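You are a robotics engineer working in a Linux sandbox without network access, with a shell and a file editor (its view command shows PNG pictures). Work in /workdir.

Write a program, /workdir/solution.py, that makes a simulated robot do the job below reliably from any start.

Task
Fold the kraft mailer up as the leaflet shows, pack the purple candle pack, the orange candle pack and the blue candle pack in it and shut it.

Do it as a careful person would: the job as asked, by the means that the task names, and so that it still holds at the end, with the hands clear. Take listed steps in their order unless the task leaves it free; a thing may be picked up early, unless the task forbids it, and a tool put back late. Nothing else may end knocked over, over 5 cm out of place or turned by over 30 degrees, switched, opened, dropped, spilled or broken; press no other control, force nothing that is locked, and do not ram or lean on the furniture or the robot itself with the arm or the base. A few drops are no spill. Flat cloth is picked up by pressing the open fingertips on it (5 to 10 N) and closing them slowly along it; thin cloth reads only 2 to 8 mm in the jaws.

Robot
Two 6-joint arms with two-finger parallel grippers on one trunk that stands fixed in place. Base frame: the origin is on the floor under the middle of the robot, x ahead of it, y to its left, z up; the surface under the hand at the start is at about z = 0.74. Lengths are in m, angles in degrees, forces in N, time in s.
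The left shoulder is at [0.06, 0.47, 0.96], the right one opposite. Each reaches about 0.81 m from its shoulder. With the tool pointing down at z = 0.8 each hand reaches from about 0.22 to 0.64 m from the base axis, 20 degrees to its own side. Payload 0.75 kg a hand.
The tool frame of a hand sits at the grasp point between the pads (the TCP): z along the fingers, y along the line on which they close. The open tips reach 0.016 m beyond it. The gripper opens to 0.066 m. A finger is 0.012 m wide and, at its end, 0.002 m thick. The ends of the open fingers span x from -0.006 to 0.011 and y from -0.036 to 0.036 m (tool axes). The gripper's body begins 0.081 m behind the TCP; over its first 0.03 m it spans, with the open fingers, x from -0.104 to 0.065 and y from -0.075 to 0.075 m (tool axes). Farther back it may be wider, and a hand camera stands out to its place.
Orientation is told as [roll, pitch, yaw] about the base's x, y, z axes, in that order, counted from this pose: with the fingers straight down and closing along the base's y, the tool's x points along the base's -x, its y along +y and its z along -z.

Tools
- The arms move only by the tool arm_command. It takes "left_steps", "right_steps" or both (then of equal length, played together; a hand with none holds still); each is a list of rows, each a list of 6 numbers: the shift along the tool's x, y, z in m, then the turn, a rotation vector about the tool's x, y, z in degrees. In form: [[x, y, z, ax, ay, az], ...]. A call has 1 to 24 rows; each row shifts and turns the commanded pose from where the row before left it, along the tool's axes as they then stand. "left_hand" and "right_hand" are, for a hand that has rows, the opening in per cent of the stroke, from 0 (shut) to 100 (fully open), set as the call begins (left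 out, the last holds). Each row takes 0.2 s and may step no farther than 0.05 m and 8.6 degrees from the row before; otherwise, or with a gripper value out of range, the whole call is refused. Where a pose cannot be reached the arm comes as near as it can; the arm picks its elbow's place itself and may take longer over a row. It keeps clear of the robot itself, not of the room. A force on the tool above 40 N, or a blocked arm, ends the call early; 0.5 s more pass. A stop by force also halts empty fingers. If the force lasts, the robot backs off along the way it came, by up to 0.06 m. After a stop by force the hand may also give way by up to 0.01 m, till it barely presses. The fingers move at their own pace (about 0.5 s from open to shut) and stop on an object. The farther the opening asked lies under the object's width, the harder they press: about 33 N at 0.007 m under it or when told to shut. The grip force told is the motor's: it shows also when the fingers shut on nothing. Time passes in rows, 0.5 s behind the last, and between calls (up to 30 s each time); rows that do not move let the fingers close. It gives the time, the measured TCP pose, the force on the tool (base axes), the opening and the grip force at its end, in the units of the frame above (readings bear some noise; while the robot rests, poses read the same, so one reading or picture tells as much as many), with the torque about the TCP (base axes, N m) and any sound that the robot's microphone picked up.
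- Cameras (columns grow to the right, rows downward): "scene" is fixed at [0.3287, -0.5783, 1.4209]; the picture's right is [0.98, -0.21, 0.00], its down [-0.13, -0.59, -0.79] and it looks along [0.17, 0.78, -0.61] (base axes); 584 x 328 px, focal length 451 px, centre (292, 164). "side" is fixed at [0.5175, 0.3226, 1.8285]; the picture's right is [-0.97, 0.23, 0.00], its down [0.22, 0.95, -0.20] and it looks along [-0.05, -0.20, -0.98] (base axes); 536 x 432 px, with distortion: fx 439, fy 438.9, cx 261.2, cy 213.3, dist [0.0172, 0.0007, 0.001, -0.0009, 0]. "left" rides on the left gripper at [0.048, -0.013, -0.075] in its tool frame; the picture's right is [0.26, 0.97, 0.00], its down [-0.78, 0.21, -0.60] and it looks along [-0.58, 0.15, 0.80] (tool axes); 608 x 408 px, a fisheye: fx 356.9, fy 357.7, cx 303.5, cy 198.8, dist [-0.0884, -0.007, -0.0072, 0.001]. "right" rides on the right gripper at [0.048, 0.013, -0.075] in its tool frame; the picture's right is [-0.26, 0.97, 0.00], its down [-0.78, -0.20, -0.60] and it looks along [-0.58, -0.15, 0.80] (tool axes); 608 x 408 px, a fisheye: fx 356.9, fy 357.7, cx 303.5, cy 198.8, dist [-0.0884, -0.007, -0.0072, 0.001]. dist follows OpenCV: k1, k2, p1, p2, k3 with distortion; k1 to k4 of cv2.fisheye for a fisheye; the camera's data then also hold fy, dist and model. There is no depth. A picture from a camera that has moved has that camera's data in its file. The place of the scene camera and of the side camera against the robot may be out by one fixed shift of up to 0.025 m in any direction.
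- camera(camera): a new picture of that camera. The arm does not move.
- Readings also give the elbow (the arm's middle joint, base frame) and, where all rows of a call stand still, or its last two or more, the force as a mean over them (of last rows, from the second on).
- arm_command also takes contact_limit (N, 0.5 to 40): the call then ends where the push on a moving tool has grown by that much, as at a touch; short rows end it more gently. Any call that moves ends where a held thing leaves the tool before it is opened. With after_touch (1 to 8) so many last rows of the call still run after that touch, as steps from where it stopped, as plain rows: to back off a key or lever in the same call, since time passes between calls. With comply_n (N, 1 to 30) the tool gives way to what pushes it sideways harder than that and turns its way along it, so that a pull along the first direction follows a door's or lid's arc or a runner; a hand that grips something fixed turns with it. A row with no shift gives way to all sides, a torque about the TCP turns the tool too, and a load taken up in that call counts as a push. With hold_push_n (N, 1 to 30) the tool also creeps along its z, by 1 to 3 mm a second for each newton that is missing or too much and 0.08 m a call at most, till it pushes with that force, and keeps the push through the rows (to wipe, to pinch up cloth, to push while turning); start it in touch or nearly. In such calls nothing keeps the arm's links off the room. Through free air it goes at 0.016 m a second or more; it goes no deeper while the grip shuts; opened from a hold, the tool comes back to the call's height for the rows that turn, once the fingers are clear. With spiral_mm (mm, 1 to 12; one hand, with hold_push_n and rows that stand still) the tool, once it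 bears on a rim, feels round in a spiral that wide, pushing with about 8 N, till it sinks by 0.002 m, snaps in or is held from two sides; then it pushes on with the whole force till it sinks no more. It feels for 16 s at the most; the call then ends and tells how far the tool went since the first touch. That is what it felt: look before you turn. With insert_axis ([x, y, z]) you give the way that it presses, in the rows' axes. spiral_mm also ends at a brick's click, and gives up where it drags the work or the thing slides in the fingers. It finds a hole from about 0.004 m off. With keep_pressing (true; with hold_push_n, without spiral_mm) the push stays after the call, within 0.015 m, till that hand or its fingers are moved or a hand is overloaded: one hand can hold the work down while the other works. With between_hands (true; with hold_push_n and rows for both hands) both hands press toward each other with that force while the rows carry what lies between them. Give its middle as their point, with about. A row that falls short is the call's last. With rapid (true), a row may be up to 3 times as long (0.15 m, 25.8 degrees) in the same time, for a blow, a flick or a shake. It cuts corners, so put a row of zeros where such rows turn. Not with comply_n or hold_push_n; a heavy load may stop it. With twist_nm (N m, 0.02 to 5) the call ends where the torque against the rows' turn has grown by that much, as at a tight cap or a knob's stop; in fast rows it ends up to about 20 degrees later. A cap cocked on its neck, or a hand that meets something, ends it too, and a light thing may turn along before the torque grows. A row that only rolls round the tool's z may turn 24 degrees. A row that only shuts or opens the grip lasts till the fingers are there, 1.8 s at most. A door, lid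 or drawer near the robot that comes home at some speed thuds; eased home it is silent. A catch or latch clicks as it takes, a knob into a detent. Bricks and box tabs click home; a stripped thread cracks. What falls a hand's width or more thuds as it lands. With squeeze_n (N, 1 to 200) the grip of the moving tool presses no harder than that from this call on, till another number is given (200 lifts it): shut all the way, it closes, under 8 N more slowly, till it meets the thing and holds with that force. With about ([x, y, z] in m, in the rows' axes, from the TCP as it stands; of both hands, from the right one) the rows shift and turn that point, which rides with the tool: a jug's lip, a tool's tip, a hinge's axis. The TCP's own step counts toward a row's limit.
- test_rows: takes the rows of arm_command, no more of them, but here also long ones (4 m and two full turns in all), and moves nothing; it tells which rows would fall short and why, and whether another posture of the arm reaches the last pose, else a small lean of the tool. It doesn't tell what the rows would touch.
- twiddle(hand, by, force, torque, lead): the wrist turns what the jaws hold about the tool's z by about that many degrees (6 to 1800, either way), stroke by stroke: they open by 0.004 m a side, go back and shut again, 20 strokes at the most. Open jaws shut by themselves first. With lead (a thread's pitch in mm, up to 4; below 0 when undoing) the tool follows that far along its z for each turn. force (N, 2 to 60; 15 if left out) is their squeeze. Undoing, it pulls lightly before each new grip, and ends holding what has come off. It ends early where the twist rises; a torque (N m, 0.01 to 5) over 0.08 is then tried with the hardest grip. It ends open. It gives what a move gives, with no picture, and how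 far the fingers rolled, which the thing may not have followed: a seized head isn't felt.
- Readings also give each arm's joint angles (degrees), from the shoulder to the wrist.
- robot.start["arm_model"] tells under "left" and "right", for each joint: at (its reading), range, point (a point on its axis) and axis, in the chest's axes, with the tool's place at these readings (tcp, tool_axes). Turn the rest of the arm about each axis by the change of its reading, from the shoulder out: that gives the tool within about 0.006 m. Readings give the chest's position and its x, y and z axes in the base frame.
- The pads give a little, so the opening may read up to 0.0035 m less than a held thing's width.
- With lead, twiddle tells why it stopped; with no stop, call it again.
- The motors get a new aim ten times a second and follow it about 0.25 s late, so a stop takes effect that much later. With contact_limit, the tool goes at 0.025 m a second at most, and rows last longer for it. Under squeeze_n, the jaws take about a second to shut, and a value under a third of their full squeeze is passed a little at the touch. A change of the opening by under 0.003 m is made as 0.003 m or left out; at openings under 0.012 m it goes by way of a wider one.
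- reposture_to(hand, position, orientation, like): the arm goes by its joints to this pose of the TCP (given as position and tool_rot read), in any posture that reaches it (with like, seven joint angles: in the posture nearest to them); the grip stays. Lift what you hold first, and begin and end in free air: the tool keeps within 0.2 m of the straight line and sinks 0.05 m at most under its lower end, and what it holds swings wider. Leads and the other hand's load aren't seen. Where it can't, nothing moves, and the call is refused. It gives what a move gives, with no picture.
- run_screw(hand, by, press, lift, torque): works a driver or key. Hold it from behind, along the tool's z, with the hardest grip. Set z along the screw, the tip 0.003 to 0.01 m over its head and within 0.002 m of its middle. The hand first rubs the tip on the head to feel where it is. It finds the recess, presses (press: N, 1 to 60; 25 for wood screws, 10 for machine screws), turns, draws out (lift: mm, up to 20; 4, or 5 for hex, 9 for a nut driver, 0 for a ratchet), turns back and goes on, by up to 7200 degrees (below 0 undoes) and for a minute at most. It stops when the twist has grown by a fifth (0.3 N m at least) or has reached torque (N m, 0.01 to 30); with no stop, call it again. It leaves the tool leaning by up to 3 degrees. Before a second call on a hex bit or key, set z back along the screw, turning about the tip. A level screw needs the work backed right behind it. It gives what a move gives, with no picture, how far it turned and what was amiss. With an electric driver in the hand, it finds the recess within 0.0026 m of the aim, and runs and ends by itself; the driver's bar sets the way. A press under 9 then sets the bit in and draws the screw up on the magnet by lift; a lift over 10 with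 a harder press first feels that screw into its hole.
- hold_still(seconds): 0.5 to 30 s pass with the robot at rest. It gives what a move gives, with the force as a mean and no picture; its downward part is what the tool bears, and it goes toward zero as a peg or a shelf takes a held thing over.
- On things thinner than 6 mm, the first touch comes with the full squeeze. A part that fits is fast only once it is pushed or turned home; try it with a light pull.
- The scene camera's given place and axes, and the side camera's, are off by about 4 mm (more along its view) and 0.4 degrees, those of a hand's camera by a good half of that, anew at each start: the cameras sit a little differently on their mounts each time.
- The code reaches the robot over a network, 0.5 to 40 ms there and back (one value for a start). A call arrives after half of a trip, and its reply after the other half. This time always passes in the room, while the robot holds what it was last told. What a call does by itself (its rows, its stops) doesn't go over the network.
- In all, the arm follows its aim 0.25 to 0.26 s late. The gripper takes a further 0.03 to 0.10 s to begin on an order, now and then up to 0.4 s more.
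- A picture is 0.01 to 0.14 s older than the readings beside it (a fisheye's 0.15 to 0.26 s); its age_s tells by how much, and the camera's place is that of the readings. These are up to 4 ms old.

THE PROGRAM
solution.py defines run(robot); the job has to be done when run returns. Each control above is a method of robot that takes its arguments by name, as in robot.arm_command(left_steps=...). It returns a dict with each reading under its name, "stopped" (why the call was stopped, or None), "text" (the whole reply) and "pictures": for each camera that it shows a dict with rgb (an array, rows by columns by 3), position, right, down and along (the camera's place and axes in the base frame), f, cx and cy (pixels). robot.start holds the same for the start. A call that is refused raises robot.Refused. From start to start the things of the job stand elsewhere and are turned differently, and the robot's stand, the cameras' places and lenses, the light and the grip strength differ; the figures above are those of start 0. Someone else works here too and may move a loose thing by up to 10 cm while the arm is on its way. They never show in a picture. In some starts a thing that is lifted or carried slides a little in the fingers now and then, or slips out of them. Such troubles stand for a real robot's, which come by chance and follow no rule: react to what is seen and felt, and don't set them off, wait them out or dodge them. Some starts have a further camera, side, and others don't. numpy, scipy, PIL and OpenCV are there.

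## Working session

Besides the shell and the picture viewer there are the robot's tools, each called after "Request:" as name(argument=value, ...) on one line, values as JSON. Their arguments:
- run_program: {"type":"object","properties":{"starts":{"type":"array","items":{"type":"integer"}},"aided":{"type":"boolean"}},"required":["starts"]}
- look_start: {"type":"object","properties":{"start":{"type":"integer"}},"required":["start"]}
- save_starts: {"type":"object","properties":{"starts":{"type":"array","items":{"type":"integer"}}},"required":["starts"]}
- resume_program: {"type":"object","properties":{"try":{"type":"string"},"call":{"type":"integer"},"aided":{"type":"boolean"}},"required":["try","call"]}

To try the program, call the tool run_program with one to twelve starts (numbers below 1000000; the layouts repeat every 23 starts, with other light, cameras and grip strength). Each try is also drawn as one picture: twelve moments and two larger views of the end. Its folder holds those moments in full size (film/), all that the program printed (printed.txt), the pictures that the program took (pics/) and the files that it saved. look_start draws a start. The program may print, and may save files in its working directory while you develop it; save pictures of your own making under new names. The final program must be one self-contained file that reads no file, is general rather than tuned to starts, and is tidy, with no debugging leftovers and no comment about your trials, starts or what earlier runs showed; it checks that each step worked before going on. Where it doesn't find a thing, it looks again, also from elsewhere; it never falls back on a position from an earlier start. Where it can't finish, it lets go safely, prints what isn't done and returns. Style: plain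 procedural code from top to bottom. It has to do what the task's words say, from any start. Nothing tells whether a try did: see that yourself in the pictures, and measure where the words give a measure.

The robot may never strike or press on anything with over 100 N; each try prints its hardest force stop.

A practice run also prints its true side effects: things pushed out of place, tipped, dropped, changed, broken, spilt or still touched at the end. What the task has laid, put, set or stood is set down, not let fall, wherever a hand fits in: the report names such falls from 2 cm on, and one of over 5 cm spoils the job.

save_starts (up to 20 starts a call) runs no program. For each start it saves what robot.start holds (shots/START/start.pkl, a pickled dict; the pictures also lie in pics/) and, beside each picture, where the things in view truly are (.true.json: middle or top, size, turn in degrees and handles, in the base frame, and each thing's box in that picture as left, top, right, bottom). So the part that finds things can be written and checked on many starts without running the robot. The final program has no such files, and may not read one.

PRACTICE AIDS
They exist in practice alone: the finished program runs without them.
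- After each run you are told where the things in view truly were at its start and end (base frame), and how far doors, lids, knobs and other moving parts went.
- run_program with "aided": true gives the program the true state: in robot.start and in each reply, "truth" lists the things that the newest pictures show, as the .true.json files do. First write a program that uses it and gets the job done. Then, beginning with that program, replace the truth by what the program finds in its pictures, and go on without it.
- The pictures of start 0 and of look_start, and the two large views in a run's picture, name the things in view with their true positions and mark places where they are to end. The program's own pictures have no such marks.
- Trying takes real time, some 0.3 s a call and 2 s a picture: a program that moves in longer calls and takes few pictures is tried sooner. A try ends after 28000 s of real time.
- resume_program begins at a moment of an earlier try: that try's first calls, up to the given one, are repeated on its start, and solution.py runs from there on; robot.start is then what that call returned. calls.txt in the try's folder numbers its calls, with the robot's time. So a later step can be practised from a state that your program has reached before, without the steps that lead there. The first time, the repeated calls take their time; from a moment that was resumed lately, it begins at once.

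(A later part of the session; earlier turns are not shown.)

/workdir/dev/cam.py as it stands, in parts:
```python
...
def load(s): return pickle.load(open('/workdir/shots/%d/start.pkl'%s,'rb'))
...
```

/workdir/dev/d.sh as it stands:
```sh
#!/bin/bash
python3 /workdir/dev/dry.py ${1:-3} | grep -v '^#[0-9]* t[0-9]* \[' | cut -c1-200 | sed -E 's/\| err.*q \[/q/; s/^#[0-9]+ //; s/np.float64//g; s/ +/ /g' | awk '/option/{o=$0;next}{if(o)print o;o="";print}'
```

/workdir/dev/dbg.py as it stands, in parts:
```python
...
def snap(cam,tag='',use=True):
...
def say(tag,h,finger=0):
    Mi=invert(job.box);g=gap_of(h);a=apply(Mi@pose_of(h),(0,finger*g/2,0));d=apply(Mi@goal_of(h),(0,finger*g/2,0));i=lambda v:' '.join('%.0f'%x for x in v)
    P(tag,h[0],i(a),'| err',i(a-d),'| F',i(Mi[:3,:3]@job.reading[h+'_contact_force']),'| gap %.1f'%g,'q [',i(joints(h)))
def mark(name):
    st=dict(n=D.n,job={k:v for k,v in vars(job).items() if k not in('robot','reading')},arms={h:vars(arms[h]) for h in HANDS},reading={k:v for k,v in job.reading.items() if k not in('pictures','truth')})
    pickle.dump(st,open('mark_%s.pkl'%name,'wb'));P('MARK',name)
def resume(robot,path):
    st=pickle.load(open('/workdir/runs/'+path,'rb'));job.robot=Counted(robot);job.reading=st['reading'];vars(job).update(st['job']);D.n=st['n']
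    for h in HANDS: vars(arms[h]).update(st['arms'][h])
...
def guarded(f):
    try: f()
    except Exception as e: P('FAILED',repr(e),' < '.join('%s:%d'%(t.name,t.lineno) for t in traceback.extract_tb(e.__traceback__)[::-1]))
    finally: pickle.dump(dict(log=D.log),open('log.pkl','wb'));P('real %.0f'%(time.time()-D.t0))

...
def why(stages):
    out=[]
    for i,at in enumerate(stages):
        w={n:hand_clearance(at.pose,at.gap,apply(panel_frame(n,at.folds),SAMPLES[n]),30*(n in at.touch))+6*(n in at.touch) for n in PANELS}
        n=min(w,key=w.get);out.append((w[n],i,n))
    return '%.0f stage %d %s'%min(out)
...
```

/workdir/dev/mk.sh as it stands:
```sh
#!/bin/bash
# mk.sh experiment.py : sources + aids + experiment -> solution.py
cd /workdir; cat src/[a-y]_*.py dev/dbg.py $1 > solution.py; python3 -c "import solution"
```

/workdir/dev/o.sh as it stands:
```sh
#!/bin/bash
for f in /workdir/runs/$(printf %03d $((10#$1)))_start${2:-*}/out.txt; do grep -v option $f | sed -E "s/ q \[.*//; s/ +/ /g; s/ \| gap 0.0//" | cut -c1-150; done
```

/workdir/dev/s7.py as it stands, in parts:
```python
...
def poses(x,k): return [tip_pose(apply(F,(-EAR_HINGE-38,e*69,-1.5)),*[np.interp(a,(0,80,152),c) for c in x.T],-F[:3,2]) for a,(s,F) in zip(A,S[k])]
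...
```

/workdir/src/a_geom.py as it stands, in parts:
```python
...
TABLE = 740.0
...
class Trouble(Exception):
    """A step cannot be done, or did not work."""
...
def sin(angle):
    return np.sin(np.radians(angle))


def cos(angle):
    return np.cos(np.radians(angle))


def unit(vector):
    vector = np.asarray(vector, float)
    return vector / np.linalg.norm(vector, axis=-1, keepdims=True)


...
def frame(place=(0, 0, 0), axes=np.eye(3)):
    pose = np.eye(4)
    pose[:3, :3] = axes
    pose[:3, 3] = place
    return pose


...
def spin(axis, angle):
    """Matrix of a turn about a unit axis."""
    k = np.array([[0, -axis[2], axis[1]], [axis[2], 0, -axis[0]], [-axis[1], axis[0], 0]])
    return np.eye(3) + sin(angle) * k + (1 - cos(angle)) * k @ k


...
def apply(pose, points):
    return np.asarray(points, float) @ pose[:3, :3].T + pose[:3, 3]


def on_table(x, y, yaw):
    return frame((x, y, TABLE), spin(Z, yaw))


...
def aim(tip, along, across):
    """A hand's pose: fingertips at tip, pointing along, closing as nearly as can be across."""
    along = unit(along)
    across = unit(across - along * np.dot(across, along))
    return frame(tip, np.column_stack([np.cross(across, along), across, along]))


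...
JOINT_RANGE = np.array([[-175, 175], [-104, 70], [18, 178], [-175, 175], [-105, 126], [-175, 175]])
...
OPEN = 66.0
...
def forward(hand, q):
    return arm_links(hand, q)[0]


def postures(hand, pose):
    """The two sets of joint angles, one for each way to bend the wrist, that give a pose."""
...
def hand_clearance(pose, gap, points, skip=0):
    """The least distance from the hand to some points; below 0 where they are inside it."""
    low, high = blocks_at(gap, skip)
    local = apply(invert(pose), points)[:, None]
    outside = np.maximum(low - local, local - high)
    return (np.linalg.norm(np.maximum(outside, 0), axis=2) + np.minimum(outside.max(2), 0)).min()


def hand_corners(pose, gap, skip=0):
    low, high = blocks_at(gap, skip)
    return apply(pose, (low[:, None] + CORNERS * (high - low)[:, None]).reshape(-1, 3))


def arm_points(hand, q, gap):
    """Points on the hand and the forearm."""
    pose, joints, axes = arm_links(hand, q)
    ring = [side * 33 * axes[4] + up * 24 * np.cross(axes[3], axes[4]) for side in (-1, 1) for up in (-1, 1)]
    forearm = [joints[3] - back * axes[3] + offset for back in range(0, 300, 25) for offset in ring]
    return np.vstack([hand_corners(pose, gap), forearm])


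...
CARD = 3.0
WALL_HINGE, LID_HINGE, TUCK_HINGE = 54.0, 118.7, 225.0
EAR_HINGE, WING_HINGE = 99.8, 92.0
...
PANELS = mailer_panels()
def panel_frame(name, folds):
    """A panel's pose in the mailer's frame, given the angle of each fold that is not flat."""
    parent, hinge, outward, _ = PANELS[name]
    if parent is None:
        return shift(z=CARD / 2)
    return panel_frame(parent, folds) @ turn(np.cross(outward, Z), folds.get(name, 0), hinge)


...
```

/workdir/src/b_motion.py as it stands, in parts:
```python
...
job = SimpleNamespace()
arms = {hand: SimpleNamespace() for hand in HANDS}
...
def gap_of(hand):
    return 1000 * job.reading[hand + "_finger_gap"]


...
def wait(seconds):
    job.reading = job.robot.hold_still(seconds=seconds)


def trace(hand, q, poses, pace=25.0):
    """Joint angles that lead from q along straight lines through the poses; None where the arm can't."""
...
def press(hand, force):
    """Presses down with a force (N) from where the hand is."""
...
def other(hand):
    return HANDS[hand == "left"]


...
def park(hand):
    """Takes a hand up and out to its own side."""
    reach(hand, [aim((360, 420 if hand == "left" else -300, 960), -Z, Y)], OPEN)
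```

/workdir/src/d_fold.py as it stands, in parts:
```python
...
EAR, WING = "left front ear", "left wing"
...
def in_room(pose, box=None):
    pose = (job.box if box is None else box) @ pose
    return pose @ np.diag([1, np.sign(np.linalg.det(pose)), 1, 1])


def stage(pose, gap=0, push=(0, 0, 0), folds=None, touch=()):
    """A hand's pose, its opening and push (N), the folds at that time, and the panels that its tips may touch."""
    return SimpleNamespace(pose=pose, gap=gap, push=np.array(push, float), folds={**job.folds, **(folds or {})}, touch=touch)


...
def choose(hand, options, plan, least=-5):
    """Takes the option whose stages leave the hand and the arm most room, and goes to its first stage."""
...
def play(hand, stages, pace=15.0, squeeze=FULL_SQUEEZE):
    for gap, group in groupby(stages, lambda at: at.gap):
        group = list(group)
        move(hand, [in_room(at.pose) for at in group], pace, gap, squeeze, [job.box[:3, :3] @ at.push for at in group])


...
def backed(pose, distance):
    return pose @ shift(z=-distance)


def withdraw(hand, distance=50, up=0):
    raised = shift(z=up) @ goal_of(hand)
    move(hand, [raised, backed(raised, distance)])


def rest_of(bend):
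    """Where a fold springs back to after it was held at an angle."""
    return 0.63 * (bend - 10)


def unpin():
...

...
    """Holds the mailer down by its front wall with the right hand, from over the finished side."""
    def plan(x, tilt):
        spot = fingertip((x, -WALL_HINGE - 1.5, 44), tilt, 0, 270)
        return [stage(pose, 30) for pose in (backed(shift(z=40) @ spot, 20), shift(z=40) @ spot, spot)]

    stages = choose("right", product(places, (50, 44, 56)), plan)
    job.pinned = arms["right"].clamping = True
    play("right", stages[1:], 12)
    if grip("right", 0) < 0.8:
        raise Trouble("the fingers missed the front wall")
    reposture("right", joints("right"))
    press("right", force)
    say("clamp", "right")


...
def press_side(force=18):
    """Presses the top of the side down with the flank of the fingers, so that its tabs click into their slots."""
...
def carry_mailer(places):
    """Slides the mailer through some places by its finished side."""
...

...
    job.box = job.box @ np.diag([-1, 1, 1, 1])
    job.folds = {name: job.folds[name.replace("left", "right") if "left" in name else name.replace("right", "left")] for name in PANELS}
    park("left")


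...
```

View /workdir/m1.png

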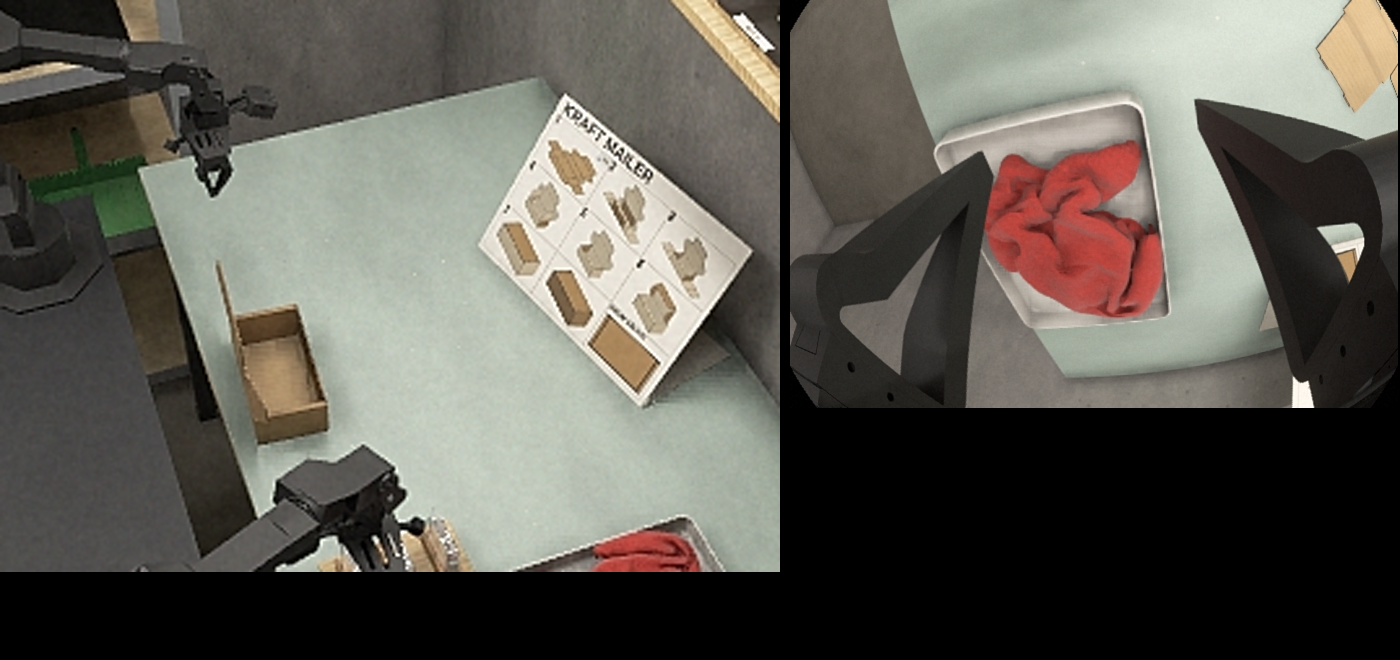

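```bash
cd /workdir; cat > src/e_lid.py <<'E'


# ---------------------------------------------------------------- the lid

def twist_flap(flap, bend, options):
    """Slides the fingers over a flap of the lid from its free edge and turns it about its fold."""
    now = job.folds[flap]
    hinge, outward = PANELS[flap][1:3]
    place = (hinge + 11 * outward) + ((0, 172, 0) if flap == WING else (-35, 0, 0))

    def plan(slant, side):
        grasp = aim(place, spin(Z, -slant if flap == WING else slant) @ -outward, side * Z)

        def at(angle, gap, back=0):
            pose = backed(panel_frame(flap, {**job.folds, flap: angle}) @ grasp, back)
            return stage(pose, gap, folds={flap: angle}, touch=() if back > 50 else (flap, "lid"))

        left_at = rest_of(bend) + 4
        return ([at(now, 36, 75), at(now, 36)] + [at(angle, 8) for angle in np.linspace(now, bend + 8, 6)]
                + [at(angle, 8) for angle in np.linspace(bend, left_at, 3)] + [at(left_at, 36, 75)])

    stages = choose("left", options, plan)
    play("left", stages[1:2], 12)
    snap("left", "astride", False)
    play("left", stages[2:8], 12)
    wait(4)
    say("twisted", "left")
    snap("side", "twisted", False)
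    play("left", stages[8:], 15)
    job.folds[flap] = rest_of(bend)


def pinch_wing(bend=162):
    """Sweeps the wing round with one finger and pinches it against the lid, so that it springs back to just over square."""
    now = job.folds[WING]

    def plan(slant, side):
        def at(x, height, gap, angle):
            along = (cos(slant), -sin(slant), 0)
            pose = aim((x - WING_HINGE, 180, height - gap / 2), along, side * Z)
            return stage(panel_frame("lid", job.folds) @ pose, gap, folds={WING: max(angle, now)}, touch=(WING, "lid"))

        def sweeping(angle, radius=42):
            return at(-radius * cos(angle) - 2 * sin(angle), radius * sin(angle), 46, angle)

        near = sweeping(now - 20)
        pinched = CARD + 30 * np.tan(np.radians(180 - bend))
        return ([stage(backed(near.pose, 45), 46), near] + [sweeping(angle) for angle in np.linspace(now - 10, 90, 5)]
                + [at(30, 41, 44, 126), at(30, pinched - CARD / 2, pinched, bend), at(30, 41, 44, 126), at(-45, 43, 48, 95)])

    stages = choose("left", product((15, 25, 35), (1, -1)), plan)
    play("left", stages[1:8], 12)
    snap("side", "swept", False)
    play("left", stages[8:9], 4)
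    wait(4)
    say("pinched", "left")
    snap("left", "pinched", False)
    play("left", stages[9:10], 4)
    play("left", stages[10:], 12)
    job.folds[WING] = 96


def shut_lid(tucked=116):
    """Pinches the tuck flap toward the lid, carries both down till the flap is inside, and presses the lid home."""
    lid, now, radius = job.folds["lid"], job.folds["tuck"], 36

    def plan(lean, side):
        def tips(lid, tuck):
            folds = {**job.folds, "lid": lid, "tuck": tuck}
            return (apply(panel_frame("lid", folds), (-20, TUCK_HINGE - radius, -CARD / 2)),
                    apply(panel_frame("tuck", folds), (-20, TUCK_HINGE + radius, -CARD / 2)))

        def at(lid, tuck, gap=None, finger=0, push=0, tilt=None):
            behind, ahead = tips(lid, tuck)
            across = unit(ahead - behind) if tilt is None else np.array([0, -cos(tilt), sin(tilt)])
            gap = np.linalg.norm(ahead - behind) if gap is None else gap
            middle = ((behind + ahead) / 2, ahead - across * gap / 2, behind + across * gap / 2)[finger]
            pose = aim(middle, spin(across, lean) @ np.cross(across, -X), side * across)
            return stage(pose, gap, (0, 0, -push), {"lid": lid, "tuck": max(tuck, now)}, ("lid", "tuck"))

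        near = at(lid, now - 15, OPEN, 1, tilt=50)
        sweep = [at(lid, tuck, OPEN, 1, tilt=tilt) for tuck, tilt in ((now - 15, 50), (75, 48), (95, 42))] + [at(lid, 100)]
        carry = [at(angle, tucked, push=4) for angle in np.linspace(lid, 67, 7)]
        home = [at(angle, tucked, OPEN, -1, 3, tilt) for angle, tilt in ((70, -32), (80, -28), (90, -20))]
        return [stage(backed(near.pose, 45), OPEN)] + sweep + carry + home

    stages = choose("left", product((25, 35, 15), (1, -1)), plan)
    play("left", stages[1:5], 10)
    snap("side", "swept", False)
    play("left", stages[5:7], 8)
    say("pinched", "left")
    snap("side", "pinched", False)
    unpin()
    park("right")
    play("left", stages[7:10], 8)
    snap("scene", "carried", False)
    play("left", stages[10:12], 8)
    say("in", "left")
    snap("side", "in", False)
    play("left", stages[12:], 6)
    press("left", 8)
    say("home", "left")
    snap("side", "home", False)
    withdraw("left", 60, 15)
    job.folds.update({"lid": 90, "tuck": 90})
E
python3 - <<'E'
s=open('/workdir/src/d_fold.py').read()
a=s.index('def turn_round():')
s=s[:a]+'''def turn_round(*places):
    """Turns the mailer by half a turn through some places, and mirrors its frame."""
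    mirror = np.diag([np.sign(np.linalg.det(job.box)), 1, 1, 1])
    carry_mailer([on_table(*place) @ mirror for place in places])
    job.box = job.box @ np.diag([-1, 1, 1, 1])
    job.folds = {name: job.folds[name.replace("left", "right") if "left" in name else name.replace("right", "left")] for name in PANELS}
    park("left")


TURN_AWAY = ((390, 290, -85), (400, 295, -60), (415, 295, -30), (425, 280, 0), (420, 245, 30), (405, 200, 58), (385, 165, 85))
TURN_BACK = ((400, 190, 110), (410, 210, 145), (420, 215, 180), (425, 205, 215), (425, 185, 245), (420, 165, 270))
'''
s=s.replace('def clamp_front(force=28):','def clamp_front(places=(20, 30), force=28):').replace('product((20, 30), (50, 44, 56))','product(places, (50, 44, 56))')
open('/workdir/src/d_fold.py','w').write(s)
E
cat > dev/e27.py <<'E'

def run(robot):
    resume(robot,'076_start12/mark_rolled.pkl');guarded(go)
def see(tag=''): snap('scene',tag);snap('side',tag)
def go():
    press_side();withdraw('left');snap('side')
    twist_flap(WING,70,product((15,25,35),(1,-1)));snap('side','rest');pinch_wing();snap('side','rest');mark('wing1')
    unpin();park('right');turn_round(*TURN_BACK);see();mark('back')
    clamp_front()
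    twist_flap(WING,70,product((15,25,35),(1,-1)));snap('side','rest');pinch_wing();snap('side','rest');mark('wing2')
    twist_flap('tuck',92,product((25,35,15),(1,-1)));see('rest');mark('tuck')
    shut_lid();park('left');see();mark('shut')
E
dev/mk.sh dev/e27.py; python3 dev/dry.py 12 | cut -c1-160 | sed -E 's/\| err.*q \[/q/; s/^#[0-9]+ //; s/np.float64//g; s/ +/ /g' | grep -v '^t[0-9]* \['
```

```text
t565 option (-16, 44, 200) card 8 arm 37
t579 pressed l -75 -9 62 q -13 30 111 129 -62 -46
t582 option (15, 1) card 8 arm 8
t602 twisted l -94 48 120 q -20 49 79 -31 118 -25
t606 option (15, 1) card 8 arm 38
t620 pinched l -62 55 128 q -5 25 138 -88 75 -15
t623 MARK wing1
t669 MARK back
t669 option (20, 56) card -4 arm 13
t669 option (30, 50) card -2 arm 15
t684 clamp r 30 -55 44 q 55 55 67 64 29 -85
t684 option (15, 1) card 8 arm -inf
t684 option (15, -1) card 8 arm 30
t702 twisted l -94 48 120 q -39 23 139 -31 -56 9
t706 option (15, 1) card 8 arm 30
t723 pinched l -62 55 128 q -4 39 103 -83 76 -43
t726 MARK wing2
t726 option (25, 1) card -5 arm -inf
t726 option (25, -1) card 1 arm -inf
t726 option (35, 1) card -4 arm -inf
t726 option (35, -1) card -4 arm 21
t726 option (15, 1) card 3 arm -inf
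t726 option (15, -1) card 8 arm -inf
t748 twisted l -35 51 171 q -32 32 135 3 -83 93
t753 MARK tuck
t753 option (25, 1) card 7 arm -inf
t753 option (25, -1) card 7 arm -inf
t753 option (35, 1) card 7 arm -inf
t753 option (35, -1) card 7 arm -inf
t753 option (15, 1) card 8 arm -inf
t753 option (15, -1) card 8 arm -inf
t753 FAILED Trouble('the left hand finds no room to work') choose:644 < shut_lid:1163 < go:1285 < guarded:1238
t753 real 7
```

```bash
cd /workdir; cat >> dev/dbg.py <<'E'
def arm_why(hand,poses):
    theirs=cKDTree(arm_points(other(hand),arms[other(hand)].goal,gap_of(other(hand))));out=[]
    if not postures(hand,poses[0]): return 'far0'
    for q in postures(hand,poses[0]):
        rows=[]
        for i,p in enumerate(poses):
            path=trace(hand,q,[p],40)
            if path is None: rows.append((-999,'far',i));break
            for q in path:
                pts=arm_points(hand,q,0);j=np.minimum(q-JOINT_RANGE[:,0],JOINT_RANGE[:,1]-q)
                rows+=[(j.min(),'q%d=%.0f'%(j.argmin()+1,q[j.argmin()]),i),(2*(abs(q[4])-5),'straight',i),(np.maximum(pts[:,0]-195,pts[:,2]-835).min(),'slab',i),(min(theirs.query(pts)[0].min()-20,hand_clearance(forward(hand,q),0,theirs.data)-5),'other',i),(hand_corners(forward(hand,q),0,60)[:,2].min()-TABLE,'table',i)]
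        out.append('%.0f %s@%d'%min(rows))
    return ' / '.join(out)
def survey(hand,options,plan,least=0):
    for o in options:
        st=plan(*o);print(o,why(st),'| arm',arm_why(hand,[in_room(a.pose) for a in st]))
    raise Trouble('surveyed')
E
cat > dev/e28.py <<'E'

def run(robot):
    global choose
    resume(robot,'076_start12/mark_pressed.pkl')
    job.folds.update({WING:96,'right wing':96,'lid':0,'tuck':0,'back':90,'front':90})
    for place in ((420,165,-90),(390,190,-90),(400,180,-105),(400,180,-75)):
        print(place);job.box=on_table(*place);job.folds['tuck']=0
        c=choose;clamp_front((45,));choose=survey
        try: twist_flap('tuck',92,product((15,25,35,45),(1,-1)))
        except Trouble: pass
        choose=c;unpin();park('right');choose=survey;job.folds['tuck']=52
        try: shut_lid()
        except Trouble: pass
        choose=c
E
dev/mk.sh dev/e28.py; python3 dev/dry.py 12 | head -70 | cut -c1-120
```

```text
(420, 165, -90)
(15, 1) 3 stage 7 left wing | arm -86 q6=-261@7 / -154 q4=329@7
(15, -1) 10 stage 7 front | arm -10 other@6 / -153 q4=328@7
(25, 1) -5 stage 7 left wing | arm -4 straight@5 / -4 straight@5
(25, -1) 1 stage 7 left wing | arm -9 straight@5 / -31 q4=206@5
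(35, 1) -4 stage 7 left wing | arm -2 q4=-177@8 / -100 q6=275@7
(35, -1) -4 stage 7 left wing | arm -100 q6=275@7 / 17 q5=-88@7
(45, 1) -5 stage 7 left wing | arm 16 q4=-159@7 / -98 q6=273@7
(45, -1) -4 stage 8 left wing | arm -98 q6=273@7 / 19 q5=-86@7
(25, 1) 4 stage 11 front | arm far0
(25, -1) 5 stage 11 front | arm far0
(35, 1) 3 stage 11 front | arm 6 q5=120@0 / -35 q6=210@11
(35, -1) 4 stage 11 front | arm -35 q6=210@11 / -16 q5=-121@0
(15, 1) 6 stage 11 front | arm far0
(15, -1) 7 stage 11 front | arm far0
(390, 190, -90)
(15, 1) 3 stage 7 left wing | arm -89 q6=-264@7 / -152 q4=327@7
(15, -1) 10 stage 7 front | arm -10 other@6 / -152 q4=327@7
(25, 1) -5 stage 7 left wing | arm -40 q4=-215@11 / -109 q6=284@11
(25, -1) 1 stage 7 left wing | arm -113 q6=288@11 / -8 straight@5
(35, 1) -4 stage 7 left wing | arm -1 q4=-176@8 / -101 q6=276@7
(35, -1) -4 stage 7 left wing | arm -101 q6=276@7 / 10 q5=-95@7
(45, 1) -5 stage 7 left wing | arm 18 q4=-157@7 / -100 q6=275@7
(45, -1) -4 stage 8 left wing | arm -100 q6=275@7 / 13 q5=-92@7
(25, 1) 4 stage 11 front | arm -11 q4=-186@11 / -68 q6=243@11
(25, -1) 5 stage 11 front | arm -70 q6=245@11 / -20 q5=-125@0
(35, 1) 3 stage 11 front | arm 13 q5=113@0 / -39 q6=214@11
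(35, -1) 4 stage 11 front | arm -39 q6=214@11 / -9 q5=-114@0
(15, 1) 6 stage 11 front | arm far0
(15, -1) 7 stage 11 front | arm far0
(400, 180, -105)
(15, 1) 3 stage 7 left wing | arm -23 q4=-198@11 / -102 q6=277@11
(15, -1) 10 stage 7 front | arm -10 other@6 / -10 other@6
(25, 1) -5 stage 7 left wing | arm 6 q4=-169@7 / -98 q6=273@7
(25, -1) 1 stage 7 left wing | arm -98 q6=273@7 / 11 other@6
(35, 1) -4 stage 7 left wing | arm 24 q4=-151@7 / -96 q6=271@7
(35, -1) -4 stage 7 left wing | arm -96 q6=271@7 / 16 q5=-89@7
(45, 1) -5 stage 7 left wing | arm 36 q2=34@7 / -92 q6=267@7
(45, -1) -4 stage 8 left wing | arm -92 q6=267@7 / 18 q5=-87@7
(25, 1) 4 stage 11 front | arm far0
(25, -1) 5 stage 11 front | arm far0
(35, 1) 3 stage 11 front | arm far0
(35, -1) 4 stage 11 front | arm far0
(15, 1) 6 stage 11 front | arm far0
(15, -1) 7 stage 11 front | arm far0
(400, 180, -75)
(15, 1) 3 stage 7 left wing | arm -82 q6=-257@7 / -129 q4=304@7
(15, -1) 10 stage 7 front | arm -10 other@6 / -129 q4=304@7
(25, 1) -5 stage 7 left wing | arm -86 q6=-261@8 / -144 q4=319@7
(25, -1) 1 stage 7 left wing | arm 3 slab@7 / -144 q4=319@7
(35, 1) -4 stage 7 left wing | arm -51 q4=-226@11 / -108 q6=283@11
(35, -1) -4 stage 7 left wing | arm -110 q6=285@11 / -8 straight@4
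(45, 1) -5 stage 7 left wing | arm -11 q4=-186@7 / -102 q6=277@7
(45, -1) -4 stage 8 left wing | arm -103 q6=278@7 / 12 q5=-93@7
(25, 1) 4 stage 11 front | arm -82 q6=-257@13 / -117 q4=292@11
(25, -1) 5 stage 11 front | arm -1 straight@14 / -115 q4=290@11
(35, 1) 3 stage 11 front | arm -24 q4=-199@11 / -67 q6=242@11
(35, -1) 4 stage 11 front | arm -68 q6=243@11 / 3 straight@10
(15, 1) 6 stage 11 front | arm -46 q6=-221@11 / -79 q4=254@11
(15, -1) 7 stage 11 front | arm 6 q5=120@0 / -78 q4=253@11
#386 t596   option (45, 50) card -4 arm 17
#386 t596   option (45, 44) card 1 arm 17
#394 t613 clamp r 45 -56 44 | err 0 -0 -0 | F -4 4 0 | gap 2.0 q [ 55 53 67 50 31 -72
#399 t626   option (45, 50) card -4 arm 17
#399 t626   option (45, 44) card 1 arm 16
#407 t644 clamp r 45 -55 44 | err -0 0 0 | F -4 4 0 | gap 2.0 q [ 59 54 65 46 29 -65
#412 t657   option (45, 50) card -4 arm 10
#412 t657   option (45, 44) card 1 arm 18
#420 t674 clamp r 45 -56 44 | err 0 -0 0 | F -5 3 0 | gap 2.0 q [ 64 52 69 27 17 -34
#425 t687   option (45, 50) card -4 arm 12
```

```bash
cd /workdir; python3 - <<'E'
s=open('src/e_lid.py').read()
s=s.replace('''    place = (hinge + 11 * outward) + ((0, 172, 0) if flap == WING else (-35, 0, 0))

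    def plan(slant, side):
''','''
    def plan(along_fold, slant, side):
        place = hinge + 11 * outward + along_fold * (Y if flap == WING else X)
''')
s=s.replace('def plan(lean, side):','def plan(x, lean, side):').replace('(-20, TUCK_HINGE','(x, TUCK_HINGE')
s=s.replace('product((25, 35, 15), (1, -1)), plan)\n    play("left", stages[1:5], 10)','product((-30, -10), (35, 45, 25), (1, -1)), plan)\n    play("left", stages[1:5], 10)')
s=s.replace('    unpin()\n    park("right")\n','')
open('src/e_lid.py','w').write(s)
s=open('src/d_fold.py').read()
s=s.replace('(425, 205, 215), (425, 185, 245), (420, 165, 270))','(420, 210, 215), (410, 195, 240), (400, 180, 265))')
open('src/d_fold.py','w').write(s)
s=open('dev/e27.py').read()
s=s.replace('product((15,25,35),(1,-1))','product((172,),(15,25,35),(1,-1))').replace('product((25,35,15),(1,-1))','product((-55,-10),(35,45,25),(1,-1))').replace('shut_lid();','unpin();park("right");shut_lid();')
open('dev/e27.py','w').write(s)
E
dev/mk.sh dev/e27.py; python3 dev/dry.py 12 | cut -c1-160 | sed -E 's/\| err.*q \[/q/; s/^#[0-9]+ //; s/np.float64//g; s/ +/ /g' | grep -v '^t[0-9]* \[' | tail -22
```

```text
t731 option (-10, 35, -1) card 3 arm 11
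t731 option (-10, 25, 1) card 8 arm -inf
t731 option (-10, 25, -1) card 8 arm -inf
t755 twisted l -10 51 171 q -33 32 137 7 -84 93
t760 MARK tuck
t771 option (-30, 35, 1) card 7 arm -inf
t771 option (-30, 35, -1) card 7 arm -inf
t771 option (-30, 45, 1) card 6 arm 13
t771 option (-30, 45, -1) card 7 arm -inf
t771 option (-30, 25, 1) card 7 arm -inf
t771 option (-30, 25, -1) card 7 arm -inf
t771 option (-10, 35, 1) card 7 arm -inf
t771 option (-10, 35, -1) card 7 arm -inf
t771 option (-10, 45, -1) card 7 arm -inf
t771 option (-10, 25, 1) card 7 arm -inf
t771 option (-10, 25, -1) card 8 arm -inf
t785 pinched l -30 29 144 q -14 31 91 -49 78 -89
t792 in l -30 -24 86 q -21 17 139 -116 40 16
t798 home l -30 -45 59 q -20 21 137 -102 39 -3
t805 MARK shut
t805 real 9
```

Request:
resume_program(try="076_start12", call=366, aided=true)

```text
start 12: the program ran to its end; ended at 791 s after 128 calls; force stops 1, the hardest at 47 N; side effects: mailer flap is still touched; picture: runs/077_start12/film.png
truly, at the start (base frame, m): kraft mailer middle [0.398, 0.108, 0.741], turned -59.0 degrees; candle pack middle [0.369, -0.212, 0.787], turned -88.0 degrees; kraft mailer inside top [0.401, 0.11, 0.743], turned -59.0 degrees; candle pack middle [0.433, -0.21, 0.787], turned -88.0 degrees; candle pack middle [0.497, -0.209, 0.787], turned -88.0 degrees; order rack middle [0.433, -0.21, 0.756], turned -88.0 degrees; kraft mailer right front ear middle [0.387, -0.042, 0.741], turned to -0.0 degrees (shut 90.0, open 0.0); kraft mailer front wall middle [0.323, 0.064, 0.741], turned to 0.0 degrees (shut 90.0, open 0.0); kraft mailer left front ear middle [0.261, 0.171, 0.741], turned to -0.0 degrees (shut 90.0, open 0.0); kraft mailer left outer wall middle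 [0.328, 0.225, 0.741], turned to -0.0 degrees (shut 90.0, open 0.0); kraft mailer right inner wall middle [0.503, -0.07, 0.741], turned to 0.0 degrees (shut 90.0, open 0.0); kraft mailer right wall top middle [0.485, -0.04, 0.741], turned to 0.0 degrees (shut 90.0, open 0.0); kraft mailer left wall top middle [0.31, 0.256, 0.741], turned to -0.0 degrees (shut 90.0, open 0.0); kraft mailer right outer wall middle [0.467, -0.009, 0.741], turned to -0.0 degrees (shut 90.0, open 0.0); kraft mailer back wall middle [0.472, 0.152, 0.741], turned to -0.0 degrees (shut 90.0, open 0.0); kraft mailer left back ear middle [0.408, 0.258, 0.741], turned to 0.0 degrees (shut 90.0, open 0.0)
truly, at the end (base frame, m): kraft mailer middle [0.343, 0.219, 0.741], turned -95.0 degrees; candle pack middle [0.369, -0.212, 0.787], turned -88.0 degrees; kraft mailer inside top [0.347, 0.219, 0.743], turned -95.0 degrees; candle pack middle [0.433, -0.21, 0.787], turned -88.0 degrees; candle pack middle [0.497, -0.209, 0.787], turned -88.0 degrees; kraft mailer lid middle [0.375, 0.216, 0.855], turned to 22.5 degrees (shut 90.0, open 0.0); kraft mailer tuck flap middle [0.331, 0.22, 0.885], turned to 102.8 degrees (shut 90.0, open 0.0); kraft mailer back wall middle [0.396, 0.214, 0.774], turned to 90.7 degrees (shut 90.0, open 0.0); kraft mailer right lid wing middle [0.344, 0.128, 0.845], turned to 93.1 degrees (shut 90.0, open 0.0); kraft mailer left lid wing middle [0.37, 0.326, 0.848], turned to 44.3 degrees (shut 90.0, open 0.0); kraft mailer front wall middle [0.288, 0.224, 0.774], turned to 89.5 degrees (shut 90.0, open 0.0); kraft mailer left wall top middle [0.352, 0.319, 0.806], turned to 92.7 degrees (shut 90.0, open 0.0); kraft mailer left inner wall middle [0.352, 0.315,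 0.774], turned to 86.7 degrees (shut 90.0, open 0.0); kraft mailer right wall top middle [0.333, 0.119, 0.806], turned to 93.6 degrees (shut 90.0, open 0.0); kraft mailer left back ear middle [0.382, 0.316, 0.772], turned to 89.5 degrees (shut 90.0, open 0.0); kraft mailer left outer wall middle [0.352, 0.322, 0.774], turned to 89.6 degrees (shut 90.0, open 0.0)
truly, parts that move: kraft mailer right front ear turns from 90 (shut) to 0 (open) degrees: -0 at the start, -0 to 98.8 on the way, 89.5 at the end; kraft mailer front wall turns from 90 (shut) to 0 (open) degrees: 0 at the start, 0 to 90.5 on the way, 89.5 at the end; kraft mailer left front ear turns from 90 (shut) to 0 (open) degrees: -0 at the start, -0 to 89.5 on the way, 89.5 at the end; kraft mailer left outer wall turns from 90 (shut) to 0 (open) degrees: -0 at the start, -0 to 89.6 on the way, 89.6 at the end; kraft mailer right inner wall turns from 90 (shut) to 0 (open) degrees: 0 at the start, 0 to 112.5 on the way, 85.8 at the end; kraft mailer right wall top turns from 90 (shut) to 0 (open) degrees: 0 at the start, 0 to 99.1 on the way, 93.6 at the end; kraft mailer left wall top turns from 90 (shut) to 0 (open) degrees: -0 at the start, -0 to 92.9 on the way, 92.7 at the end; kraft mailer right outer wall turns from 90 (shut) to 0 (open) degrees: -0 at the start, -0 to 90.6 on the way, 89.6 at the end
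```

```bash
cd /workdir; dev/o.sh 77 | sed -E 's/ [LR](frea|baea|ou|to|in)=[0-9]+//g'
```

```text
#373 t576 pressed l -74 -8 63 | err 1 0 1 | F 1 -5 17
#376 t579 [0] side (371 170 87) fr=89 ba=89
#382 t589 [1] astride left (371 170 87) fr=89 ba=89
#385 t600 twisted l -96 44 122 | err -2 -2 3 | F -3 6 3 | gap 8.2
#386 t600 [2] twisted side (371 170 87) fr=90 ba=88 li=-3 Rwi=65
#389 t604 [3] rest side (371 170 87) fr=90 ba=89 Rwi=31
#394 t612 [4] swept side (371 170 87) fr=90 ba=89 Rwi=127
#396 t618 pinched l -64 51 130 | err -2 -1 3 | F -2 -5 -4 | gap 11.3
#397 t618 [5] pinched left (371 170 87) fr=90 ba=89 li=-4 Rwi=161
#400 t621 [6] rest side (371 170 87) fr=90 ba=89 Rwi=93
#400 t621 MARK wing1
#418 t663 [7] scene (384 186 -95) fr=90 ba=89 Lwi=16 Rwi=93
#419 t663 [8] side (384 186 -95) fr=90 ba=89 Lwi=16 Rwi=93
#419 t663 MARK back
#426 t676 clamp r 28 -55 53 | err 0 -1 -0 | F -3 0 28 | gap 2.5
#432 t685 [9] astride left (383 187 -95) fr=90 ba=91 Lwi=16 Rwi=93
#434 t695 twisted l -96 45 120 | err -2 -1 0 | F -2 -2 2 | gap 7.8
#435 t695 [10] twisted side (383 186 -95) fr=89 ba=91 Lwi=66
#438 t699 [11] rest side (383 186 -95) fr=89 ba=90 Lwi=36 Rwi=93
#445 t710 [12] swept side (387 183 -97) fr=87 ba=89 Lwi=96
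#447 t716 pinched l -81 57 130 | err -19 8 3 | F -9 -4 2 | gap 12.6
#448 t716 [13] pinched left (388 181 -98) fr=87 ba=91 Lwi=98
#451 t719 [14] rest side (387 182 -98) fr=87 ba=90 Lwi=56 Rwi=93
#451 t719 MARK wing2
#457 t731 [15] astride left (387 182 -97) fr=88 ba=90 Lwi=56 Rwi=93
#458 t731 !! arm_command stopped in row 13 (left hand): the held thing left the tool; the commanded pose is now the measured one ['stopped in row 13 (
#460 t736 !! arm_command stopped in row 1 (left hand): the held thing left the tool; the commanded pose is now the measured one ['stopped in row 1 (le
#462 t738 !! arm_command stopped in row 16 (left hand): the held thing left the tool; the commanded pose is now the measured one ['stopped in row 16 (
#464 t743 !! arm_command stopped in row 2 (left hand): the held thing left the tool; the commanded pose is now the measured one ['stopped in row 2 (le
#466 t750 twisted l -54 39 173 | err 1 -1 3 | F 1 -3 3 | gap 8.0
#467 t750 [16] twisted side (394 180 -96) fr=89 ba=91 li=7 tu=83 Lwi=56 Rwi=93
#470 t754 [17] rest scene (393 180 -95) fr=89 ba=90 tu=48 Lwi=56 Rwi=93
#471 t754 [18] rest side (393 180 -95) fr=89 ba=90 tu=48 Lwi=56 Rwi=93
#471 t754 MARK tuck
#483 t778 [19] swept side (404 216 -89) fr=89 ba=91 li=11 tu=74 Lwi=56 Rwi=93
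#485 t781 pinched l -29 20 146 | err 1 0 4 | F 3 8 5 | gap 40.7
#486 t781 [20] pinched side (404 216 -89) fr=89 ba=91 li=21 tu=95 Lwi=55 Rwi=93
#490 t786 [21] carried scene (383 218 -89) fr=89 ba=91 li=23 tu=127 Lwi=48 Rwi=93
#492 t789 in l -29 -22 95 | err 1 6 13 | F -5 -5 24 | gap 47.3
#493 t789 [22] in side (341 220 -96) fr=90 ba=91 li=25 tu=103 Lwi=45 Rwi=93
#494 t789 !! arm_command stopped in row 7 (left hand): the force on the tool passed its limit at 47 N (the readings are from after the stop); the comm
#494 t791 FAILED Trouble('the arm was stopped: stopped in row 7 (left hand): the force on the tool passed its limit at 47 N (the readings are from aft
#494 t791 real 428
```

```bash
cd /workdir; python3 - <<'E'
s=open('src/e_lid.py').read()
s=s.replace('radius * sin(angle), 46, angle)','radius * sin(angle), 58, angle)').replace('stage(backed(near.pose, 45), 46), near]','stage(backed(near.pose, 45), 58), near]')
s=s.replace('[at(30, 41, 44, 126), at(30, pinched - CARD / 2, pinched, bend), at(30, 41, 44, 126), at(-45, 43, 48, 95)]','[at(30, 41, 58, 126), at(30, 41, 44, 126), at(30, pinched - CARD / 2, pinched, bend), at(30, 41, 50, 126), at(-45, 45, 50, 95)]')
s=s.replace('play("left", stages[8:9], 4)\n    wait(4)','play("left", stages[8:9], 12)\n    play("left", stages[9:10], 4)\n    wait(4)').replace('play("left", stages[9:10], 4)\n    play("left", stages[10:], 12)','play("left", stages[10:11], 4)\n    play("left", stages[11:], 12)').replace('def pinch_wing(bend=162)','def pinch_wing(bend=166)')
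s=s.replace('    snap("side", "pinched", False)\n    play("left", stages[7:10], 8)','    snap("side", "pinched", False)\n    unpin()\n    park("right")\n    play("left", stages[7:10], 8)')
open('src/e_lid.py','w').write(s)
s=open('src/d_fold.py').read()
s=s.replace('product(places, (50, 44, 56))','product(places, (50, 44, 56, 38))').replace('-WALL_HINGE - 1.5, 44), tilt','-WALL_HINGE - 1.5, 44 + max(0, x - 40) / 4), tilt')
open('src/d_fold.py','w').write(s)
E
cat > dev/e27.py <<'E'

def run(robot):
    resume(robot,'077_start12/mark_back.pkl');guarded(go)
def see(tag=''): snap('scene',tag);snap('side',tag)
def go():
    clamp_front((50,60))
    twist_flap(WING,70,product((172,),(15,25,35),(1,-1)));snap('side','rest');pinch_wing();snap('side','rest');mark('wing2')
    twist_flap('tuck',92,product((-55,-10),(35,45,25),(1,-1)));see('rest');mark('tuck')
    shut_lid();park('left');see();mark('shut')
E
dev/mk.sh dev/e27.py; python3 dev/dry.py 12 | cut -c1-160 | sed -E 's/\| err.*q \[/q/; s/^#[0-9]+ //; s/np.float64//g; s/ +/ /g' | grep -v '^t[0-9]* \[' | grep -v 'inf$'
```

```text
t663 option (50, 50) card -2 arm 20
t663 option (50, 44) card 2 arm 19
t663 option (60, 38) card 3 arm 20
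t680 clamp r 60 -56 49 q 62 50 68 30 29 -45
t680 option (172, 15, -1) card 8 arm 26
t699 twisted l -94 46 120 q -37 21 147 -21 -62 4
t703 option (15, 1) card 8 arm 14
t725 pinched l -62 53 128 q -2 37 107 101 -80 141
t728 MARK wing2
t728 option (-55, 35, 1) card -4 arm 12
t728 option (-55, 25, -1) card -4 arm 6
t728 option (-10, 35, 1) card -1 arm 2
t728 option (-10, 35, -1) card 3 arm 11
t752 twisted l -10 48 171 q -34 32 140 6 -89 94
t757 MARK tuck
t757 option (-30, 35, 1) card 5 arm 6
t757 option (-10, 35, 1) card 5 arm 7
t773 pinched l -10 26 144 q -20 29 91 -41 77 -97
t793 in l -10 -26 84 q -33 12 142 -137 25 26
t798 home l -10 -46 57 q -31 15 139 -106 24 -9
t806 MARK shut
t806 real 9
```

Request:
resume_program(try="077_start12", call=419, aided=true)

```text
start 12: the program ran to its end; ended at 801 s after 76 calls; force stops 0; side effects: none; picture: runs/078_start12/film.png
truly, at the start (base frame, m): kraft mailer middle [0.398, 0.108, 0.741], turned -59.0 degrees; candle pack middle [0.369, -0.212, 0.787], turned -88.0 degrees; kraft mailer inside top [0.401, 0.11, 0.743], turned -59.0 degrees; candle pack middle [0.433, -0.21, 0.787], turned -88.0 degrees; candle pack middle [0.497, -0.209, 0.787], turned -88.0 degrees; order rack middle [0.433, -0.21, 0.756], turned -88.0 degrees; kraft mailer right front ear middle [0.387, -0.042, 0.741], turned to -0.0 degrees (shut 90.0, open 0.0); kraft mailer front wall middle [0.323, 0.064, 0.741], turned to 0.0 degrees (shut 90.0, open 0.0); kraft mailer left front ear middle [0.261, 0.171, 0.741], turned to -0.0 degrees (shut 90.0, open 0.0); kraft mailer left outer wall middle [0.328, 0.225, 0.741], turned to -0.0 degrees (shut 90.0, open 0.0); kraft mailer right inner wall middle [0.503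, -0.07, 0.741], turned to 0.0 degrees (shut 90.0, open 0.0); kraft mailer right wall top middle [0.485, -0.04, 0.741], turned to 0.0 degrees (shut 90.0, open 0.0); kraft mailer left wall top middle [0.31, 0.256, 0.741], turned to -0.0 degrees (shut 90.0, open 0.0); kraft mailer right outer wall middle [0.467, -0.009, 0.741], turned to -0.0 degrees (shut 90.0, open 0.0); kraft mailer back wall middle [0.472, 0.152, 0.741], turned to -0.0 degrees (shut 90.0, open 0.0); kraft mailer left back ear middle [0.408, 0.258, 0.741], turned to 0.0 degrees (shut 90.0, open 0.0)
truly, at the end (base frame, m): kraft mailer middle [0.401, 0.203, 0.741], turned -92.0 degrees; candle pack middle [0.369, -0.212, 0.787], turned -88.0 degrees; kraft mailer inside top [0.405, 0.203, 0.743], turned -92.0 degrees; candle pack middle [0.433, -0.21, 0.787], turned -88.0 degrees; candle pack middle [0.497, -0.209, 0.787], turned -88.0 degrees; kraft mailer left lid wing middle [0.4, 0.293, 0.821], turned to 94.5 degrees (shut 90.0, open 0.0); kraft mailer tuck flap middle [0.343, 0.205, 0.871], turned to 41.3 degrees (shut 90.0, open 0.0); order rack middle [0.433, -0.21, 0.756], turned -88.0 degrees; kraft mailer lid middle [0.413, 0.203, 0.839], turned to 49.9 degrees (shut 90.0, open 0.0); kraft mailer front wall middle [0.347, 0.205, 0.774], turned to 89.9 degrees (shut 90.0, open 0.0); kraft mailer back wall middle [0.454, 0.202, 0.774], turned to 91.1 degrees (shut 90.0, open 0.0); kraft mailer right lid wing middle [0.395, 0.113, 0.821], turned to 93.1 degrees (shut 90.0, open 0.0); kraft mailer right wall top middle [0.398, 0.103, 0.806], turned to 92.8 degrees (shut 90.0, open 0.0); kraft mailer right inner wall middle [0.398, 0.107, 0.774], turned to 86.6 degrees (shut 90.0, open 0.0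); kraft mailer right front ear middle [0.368, 0.104, 0.773], turned to 89.5 degrees (shut 90.0, open 0.0); kraft mailer right outer wall middle [0.398, 0.1, 0.774], turned to 89.6 degrees (shut 90.0, open 0.0)
truly, parts that move: kraft mailer right front ear turns from 90 (shut) to 0 (open) degrees: -0 at the start, -0 to 89.5 on the way, 89.5 at the end; kraft mailer front wall turns from 90 (shut) to 0 (open) degrees: 0 at the start, 0 to 89.9 on the way, 89.9 at the end; kraft mailer left front ear turns from 90 (shut) to 0 (open) degrees: -0 at the start, -0 to 89.5 on the way, 89.5 at the end; kraft mailer left outer wall turns from 90 (shut) to 0 (open) degrees: -0 at the start, -0 to 89.6 on the way, 89.6 at the end; kraft mailer right inner wall turns from 90 (shut) to 0 (open) degrees: 0 at the start, 0 to 98.3 on the way, 86.6 at the end; kraft mailer right wall top turns from 90 (shut) to 0 (open) degrees: 0 at the start, 0 to 94.9 on the way, 92.8 at the end; kraft mailer left wall top turns from 90 (shut) to 0 (open) degrees: -0 at the start, -0 to 92.8 on the way, 92.7 at the end; kraft mailer right outer wall turns from 90 (shut) to 0 (open) degrees: -0 at the start, -0 to 89.8 on the way, 89.6 at the end
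```

```bash
cd /workdir; dev/o.sh 78 | sed -E 's/ [LR](frea|baea|ou|to|in)=[0-9]+//g' | cut -c1-110
```

```text
#426 t675 clamp r 60 -58 50 | err 0 -2 -0 | F -12 5 25 | gap 2.5
#432 t684 [0] astride left (380 186 -95 TILT2) fr=90 ba=91 Lwi=16 Rwi=93
#434 t694 twisted l -95 45 120 | err -1 -1 1 | F -3 -3 2 | gap 8.0
#435 t694 [1] twisted side (380 186 -95) fr=89 ba=90 Lwi=66 Rwi=93
#438 t698 [2] rest side (380 186 -95) fr=90 ba=90 Lwi=34 Rwi=93
#443 t713 [3] swept side (380 185 -95) fr=90 ba=90 Lwi=118 Rwi=93
#446 t720 pinched l -63 51 129 | err -1 0 2 | F -2 -1 2 | gap 9.0
#447 t720 [4] pinched left (380 185 -95) fr=90 ba=91 Lwi=166 Rwi=93
#450 t723 [5] rest side (380 185 -95) fr=90 ba=91 Lwi=95 Rwi=93
#450 t723 MARK wing2
#455 t736 [6] astride left (380 184 -95) fr=90 ba=91 Lwi=95 Rwi=93
#458 t749 twisted l -10 37 173 | err -0 -1 3 | F -1 -2 6 | gap 8.4
#459 t749 [7] twisted side (380 184 -95) fr=89 ba=90 li=5 tu=85 Lwi=95 Rwi=93
#460 t749 !! arm_command stopped in row 3 (left hand): the held thing left the tool; the commanded pose is now
#464 t756 [8] rest scene (379 185 -95) fr=90 ba=90 tu=48 Lwi=95 Rwi=93
#465 t756 [9] rest side (379 185 -95) fr=90 ba=90 tu=48 Lwi=95 Rwi=93
#465 t756 MARK tuck
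#472 t770 [10] swept side (379 185 -95) fr=90 ba=91 li=14 tu=66 Lwi=95 Rwi=93
#474 t772 pinched l -29 21 149 | err 1 0 7 | F 1 6 6 | gap 40.7
#475 t772 [11] pinched side (379 185 -95) fr=90 ba=91 li=19 tu=99 Lwi=95 Rwi=93
#483 t787 [12] carried scene (408 199 -92 TILT4) fr=89 ba=91 li=58 tu=63 Lwi=94 Rwi=93
#485 t790 in l -31 -30 83 | err -1 -3 0 | F -1 2 5 | gap 40.5
#486 t790 [13] in side (408 199 -92 TILT6) fr=89 ba=91 li=74 tu=62 Lwi=94 Rwi=93
#489 t795 home l -30 -47 60 | err 0 1 4 | F -1 -2 9 | gap 65.9
#490 t795 [14] home side (405 199 -92) fr=90 ba=91 li=88 tu=23 Lwi=94 Rwi=93
#494 t801 [15] scene (401 203 -92) fr=90 ba=91 li=50 tu=41 Lwi=94 Rwi=93
#495 t801 [16] side (401 203 -92) fr=90 ba=91 li=50 tu=41 Lwi=94 Rwi=93
#495 t801 MARK shut
#495 t801 real 377
```

```bash
cd /workdir; python3 - <<'E'
import pickle,cv2,numpy as np
L=pickle.load(open('runs/078_start12/log.pkl','rb'))['log']
ims=[]
for i,(x,y) in ((9,(170,60)),(10,(170,60)),(11,(170,60)),(8,(200,30)),(12,(200,30)),(13,(170,60))):
    a=L[i]['pic']['rgb']
    if L[i]['cam']=='side': x,y=100,30
    c=cv2.resize(a[y:y+170,x:x+220],None,fx=2.1,fy=2.1,interpolation=cv2.INTER_CUBIC);cv2.putText(c,str(i),(5,20),0,.7,(255,0,0),2);ims.append(c)
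cv2.imwrite('m1.png',np.vstack([np.hstack(ims[:3]),np.hstack(ims[3:])])[:,:,::-1])
E
grep -E "option" runs/078*/out.txt | tail -4
```

```text
#465 t756   option (-30, 25, 1) card 3 arm -inf
#465 t756   option (-30, 25, -1) card 4 arm -inf
#465 t756   option (-10, 25, 1) card 3 arm -inf
#465 t756   option (-10, 25, -1) card 4 arm -inf
```

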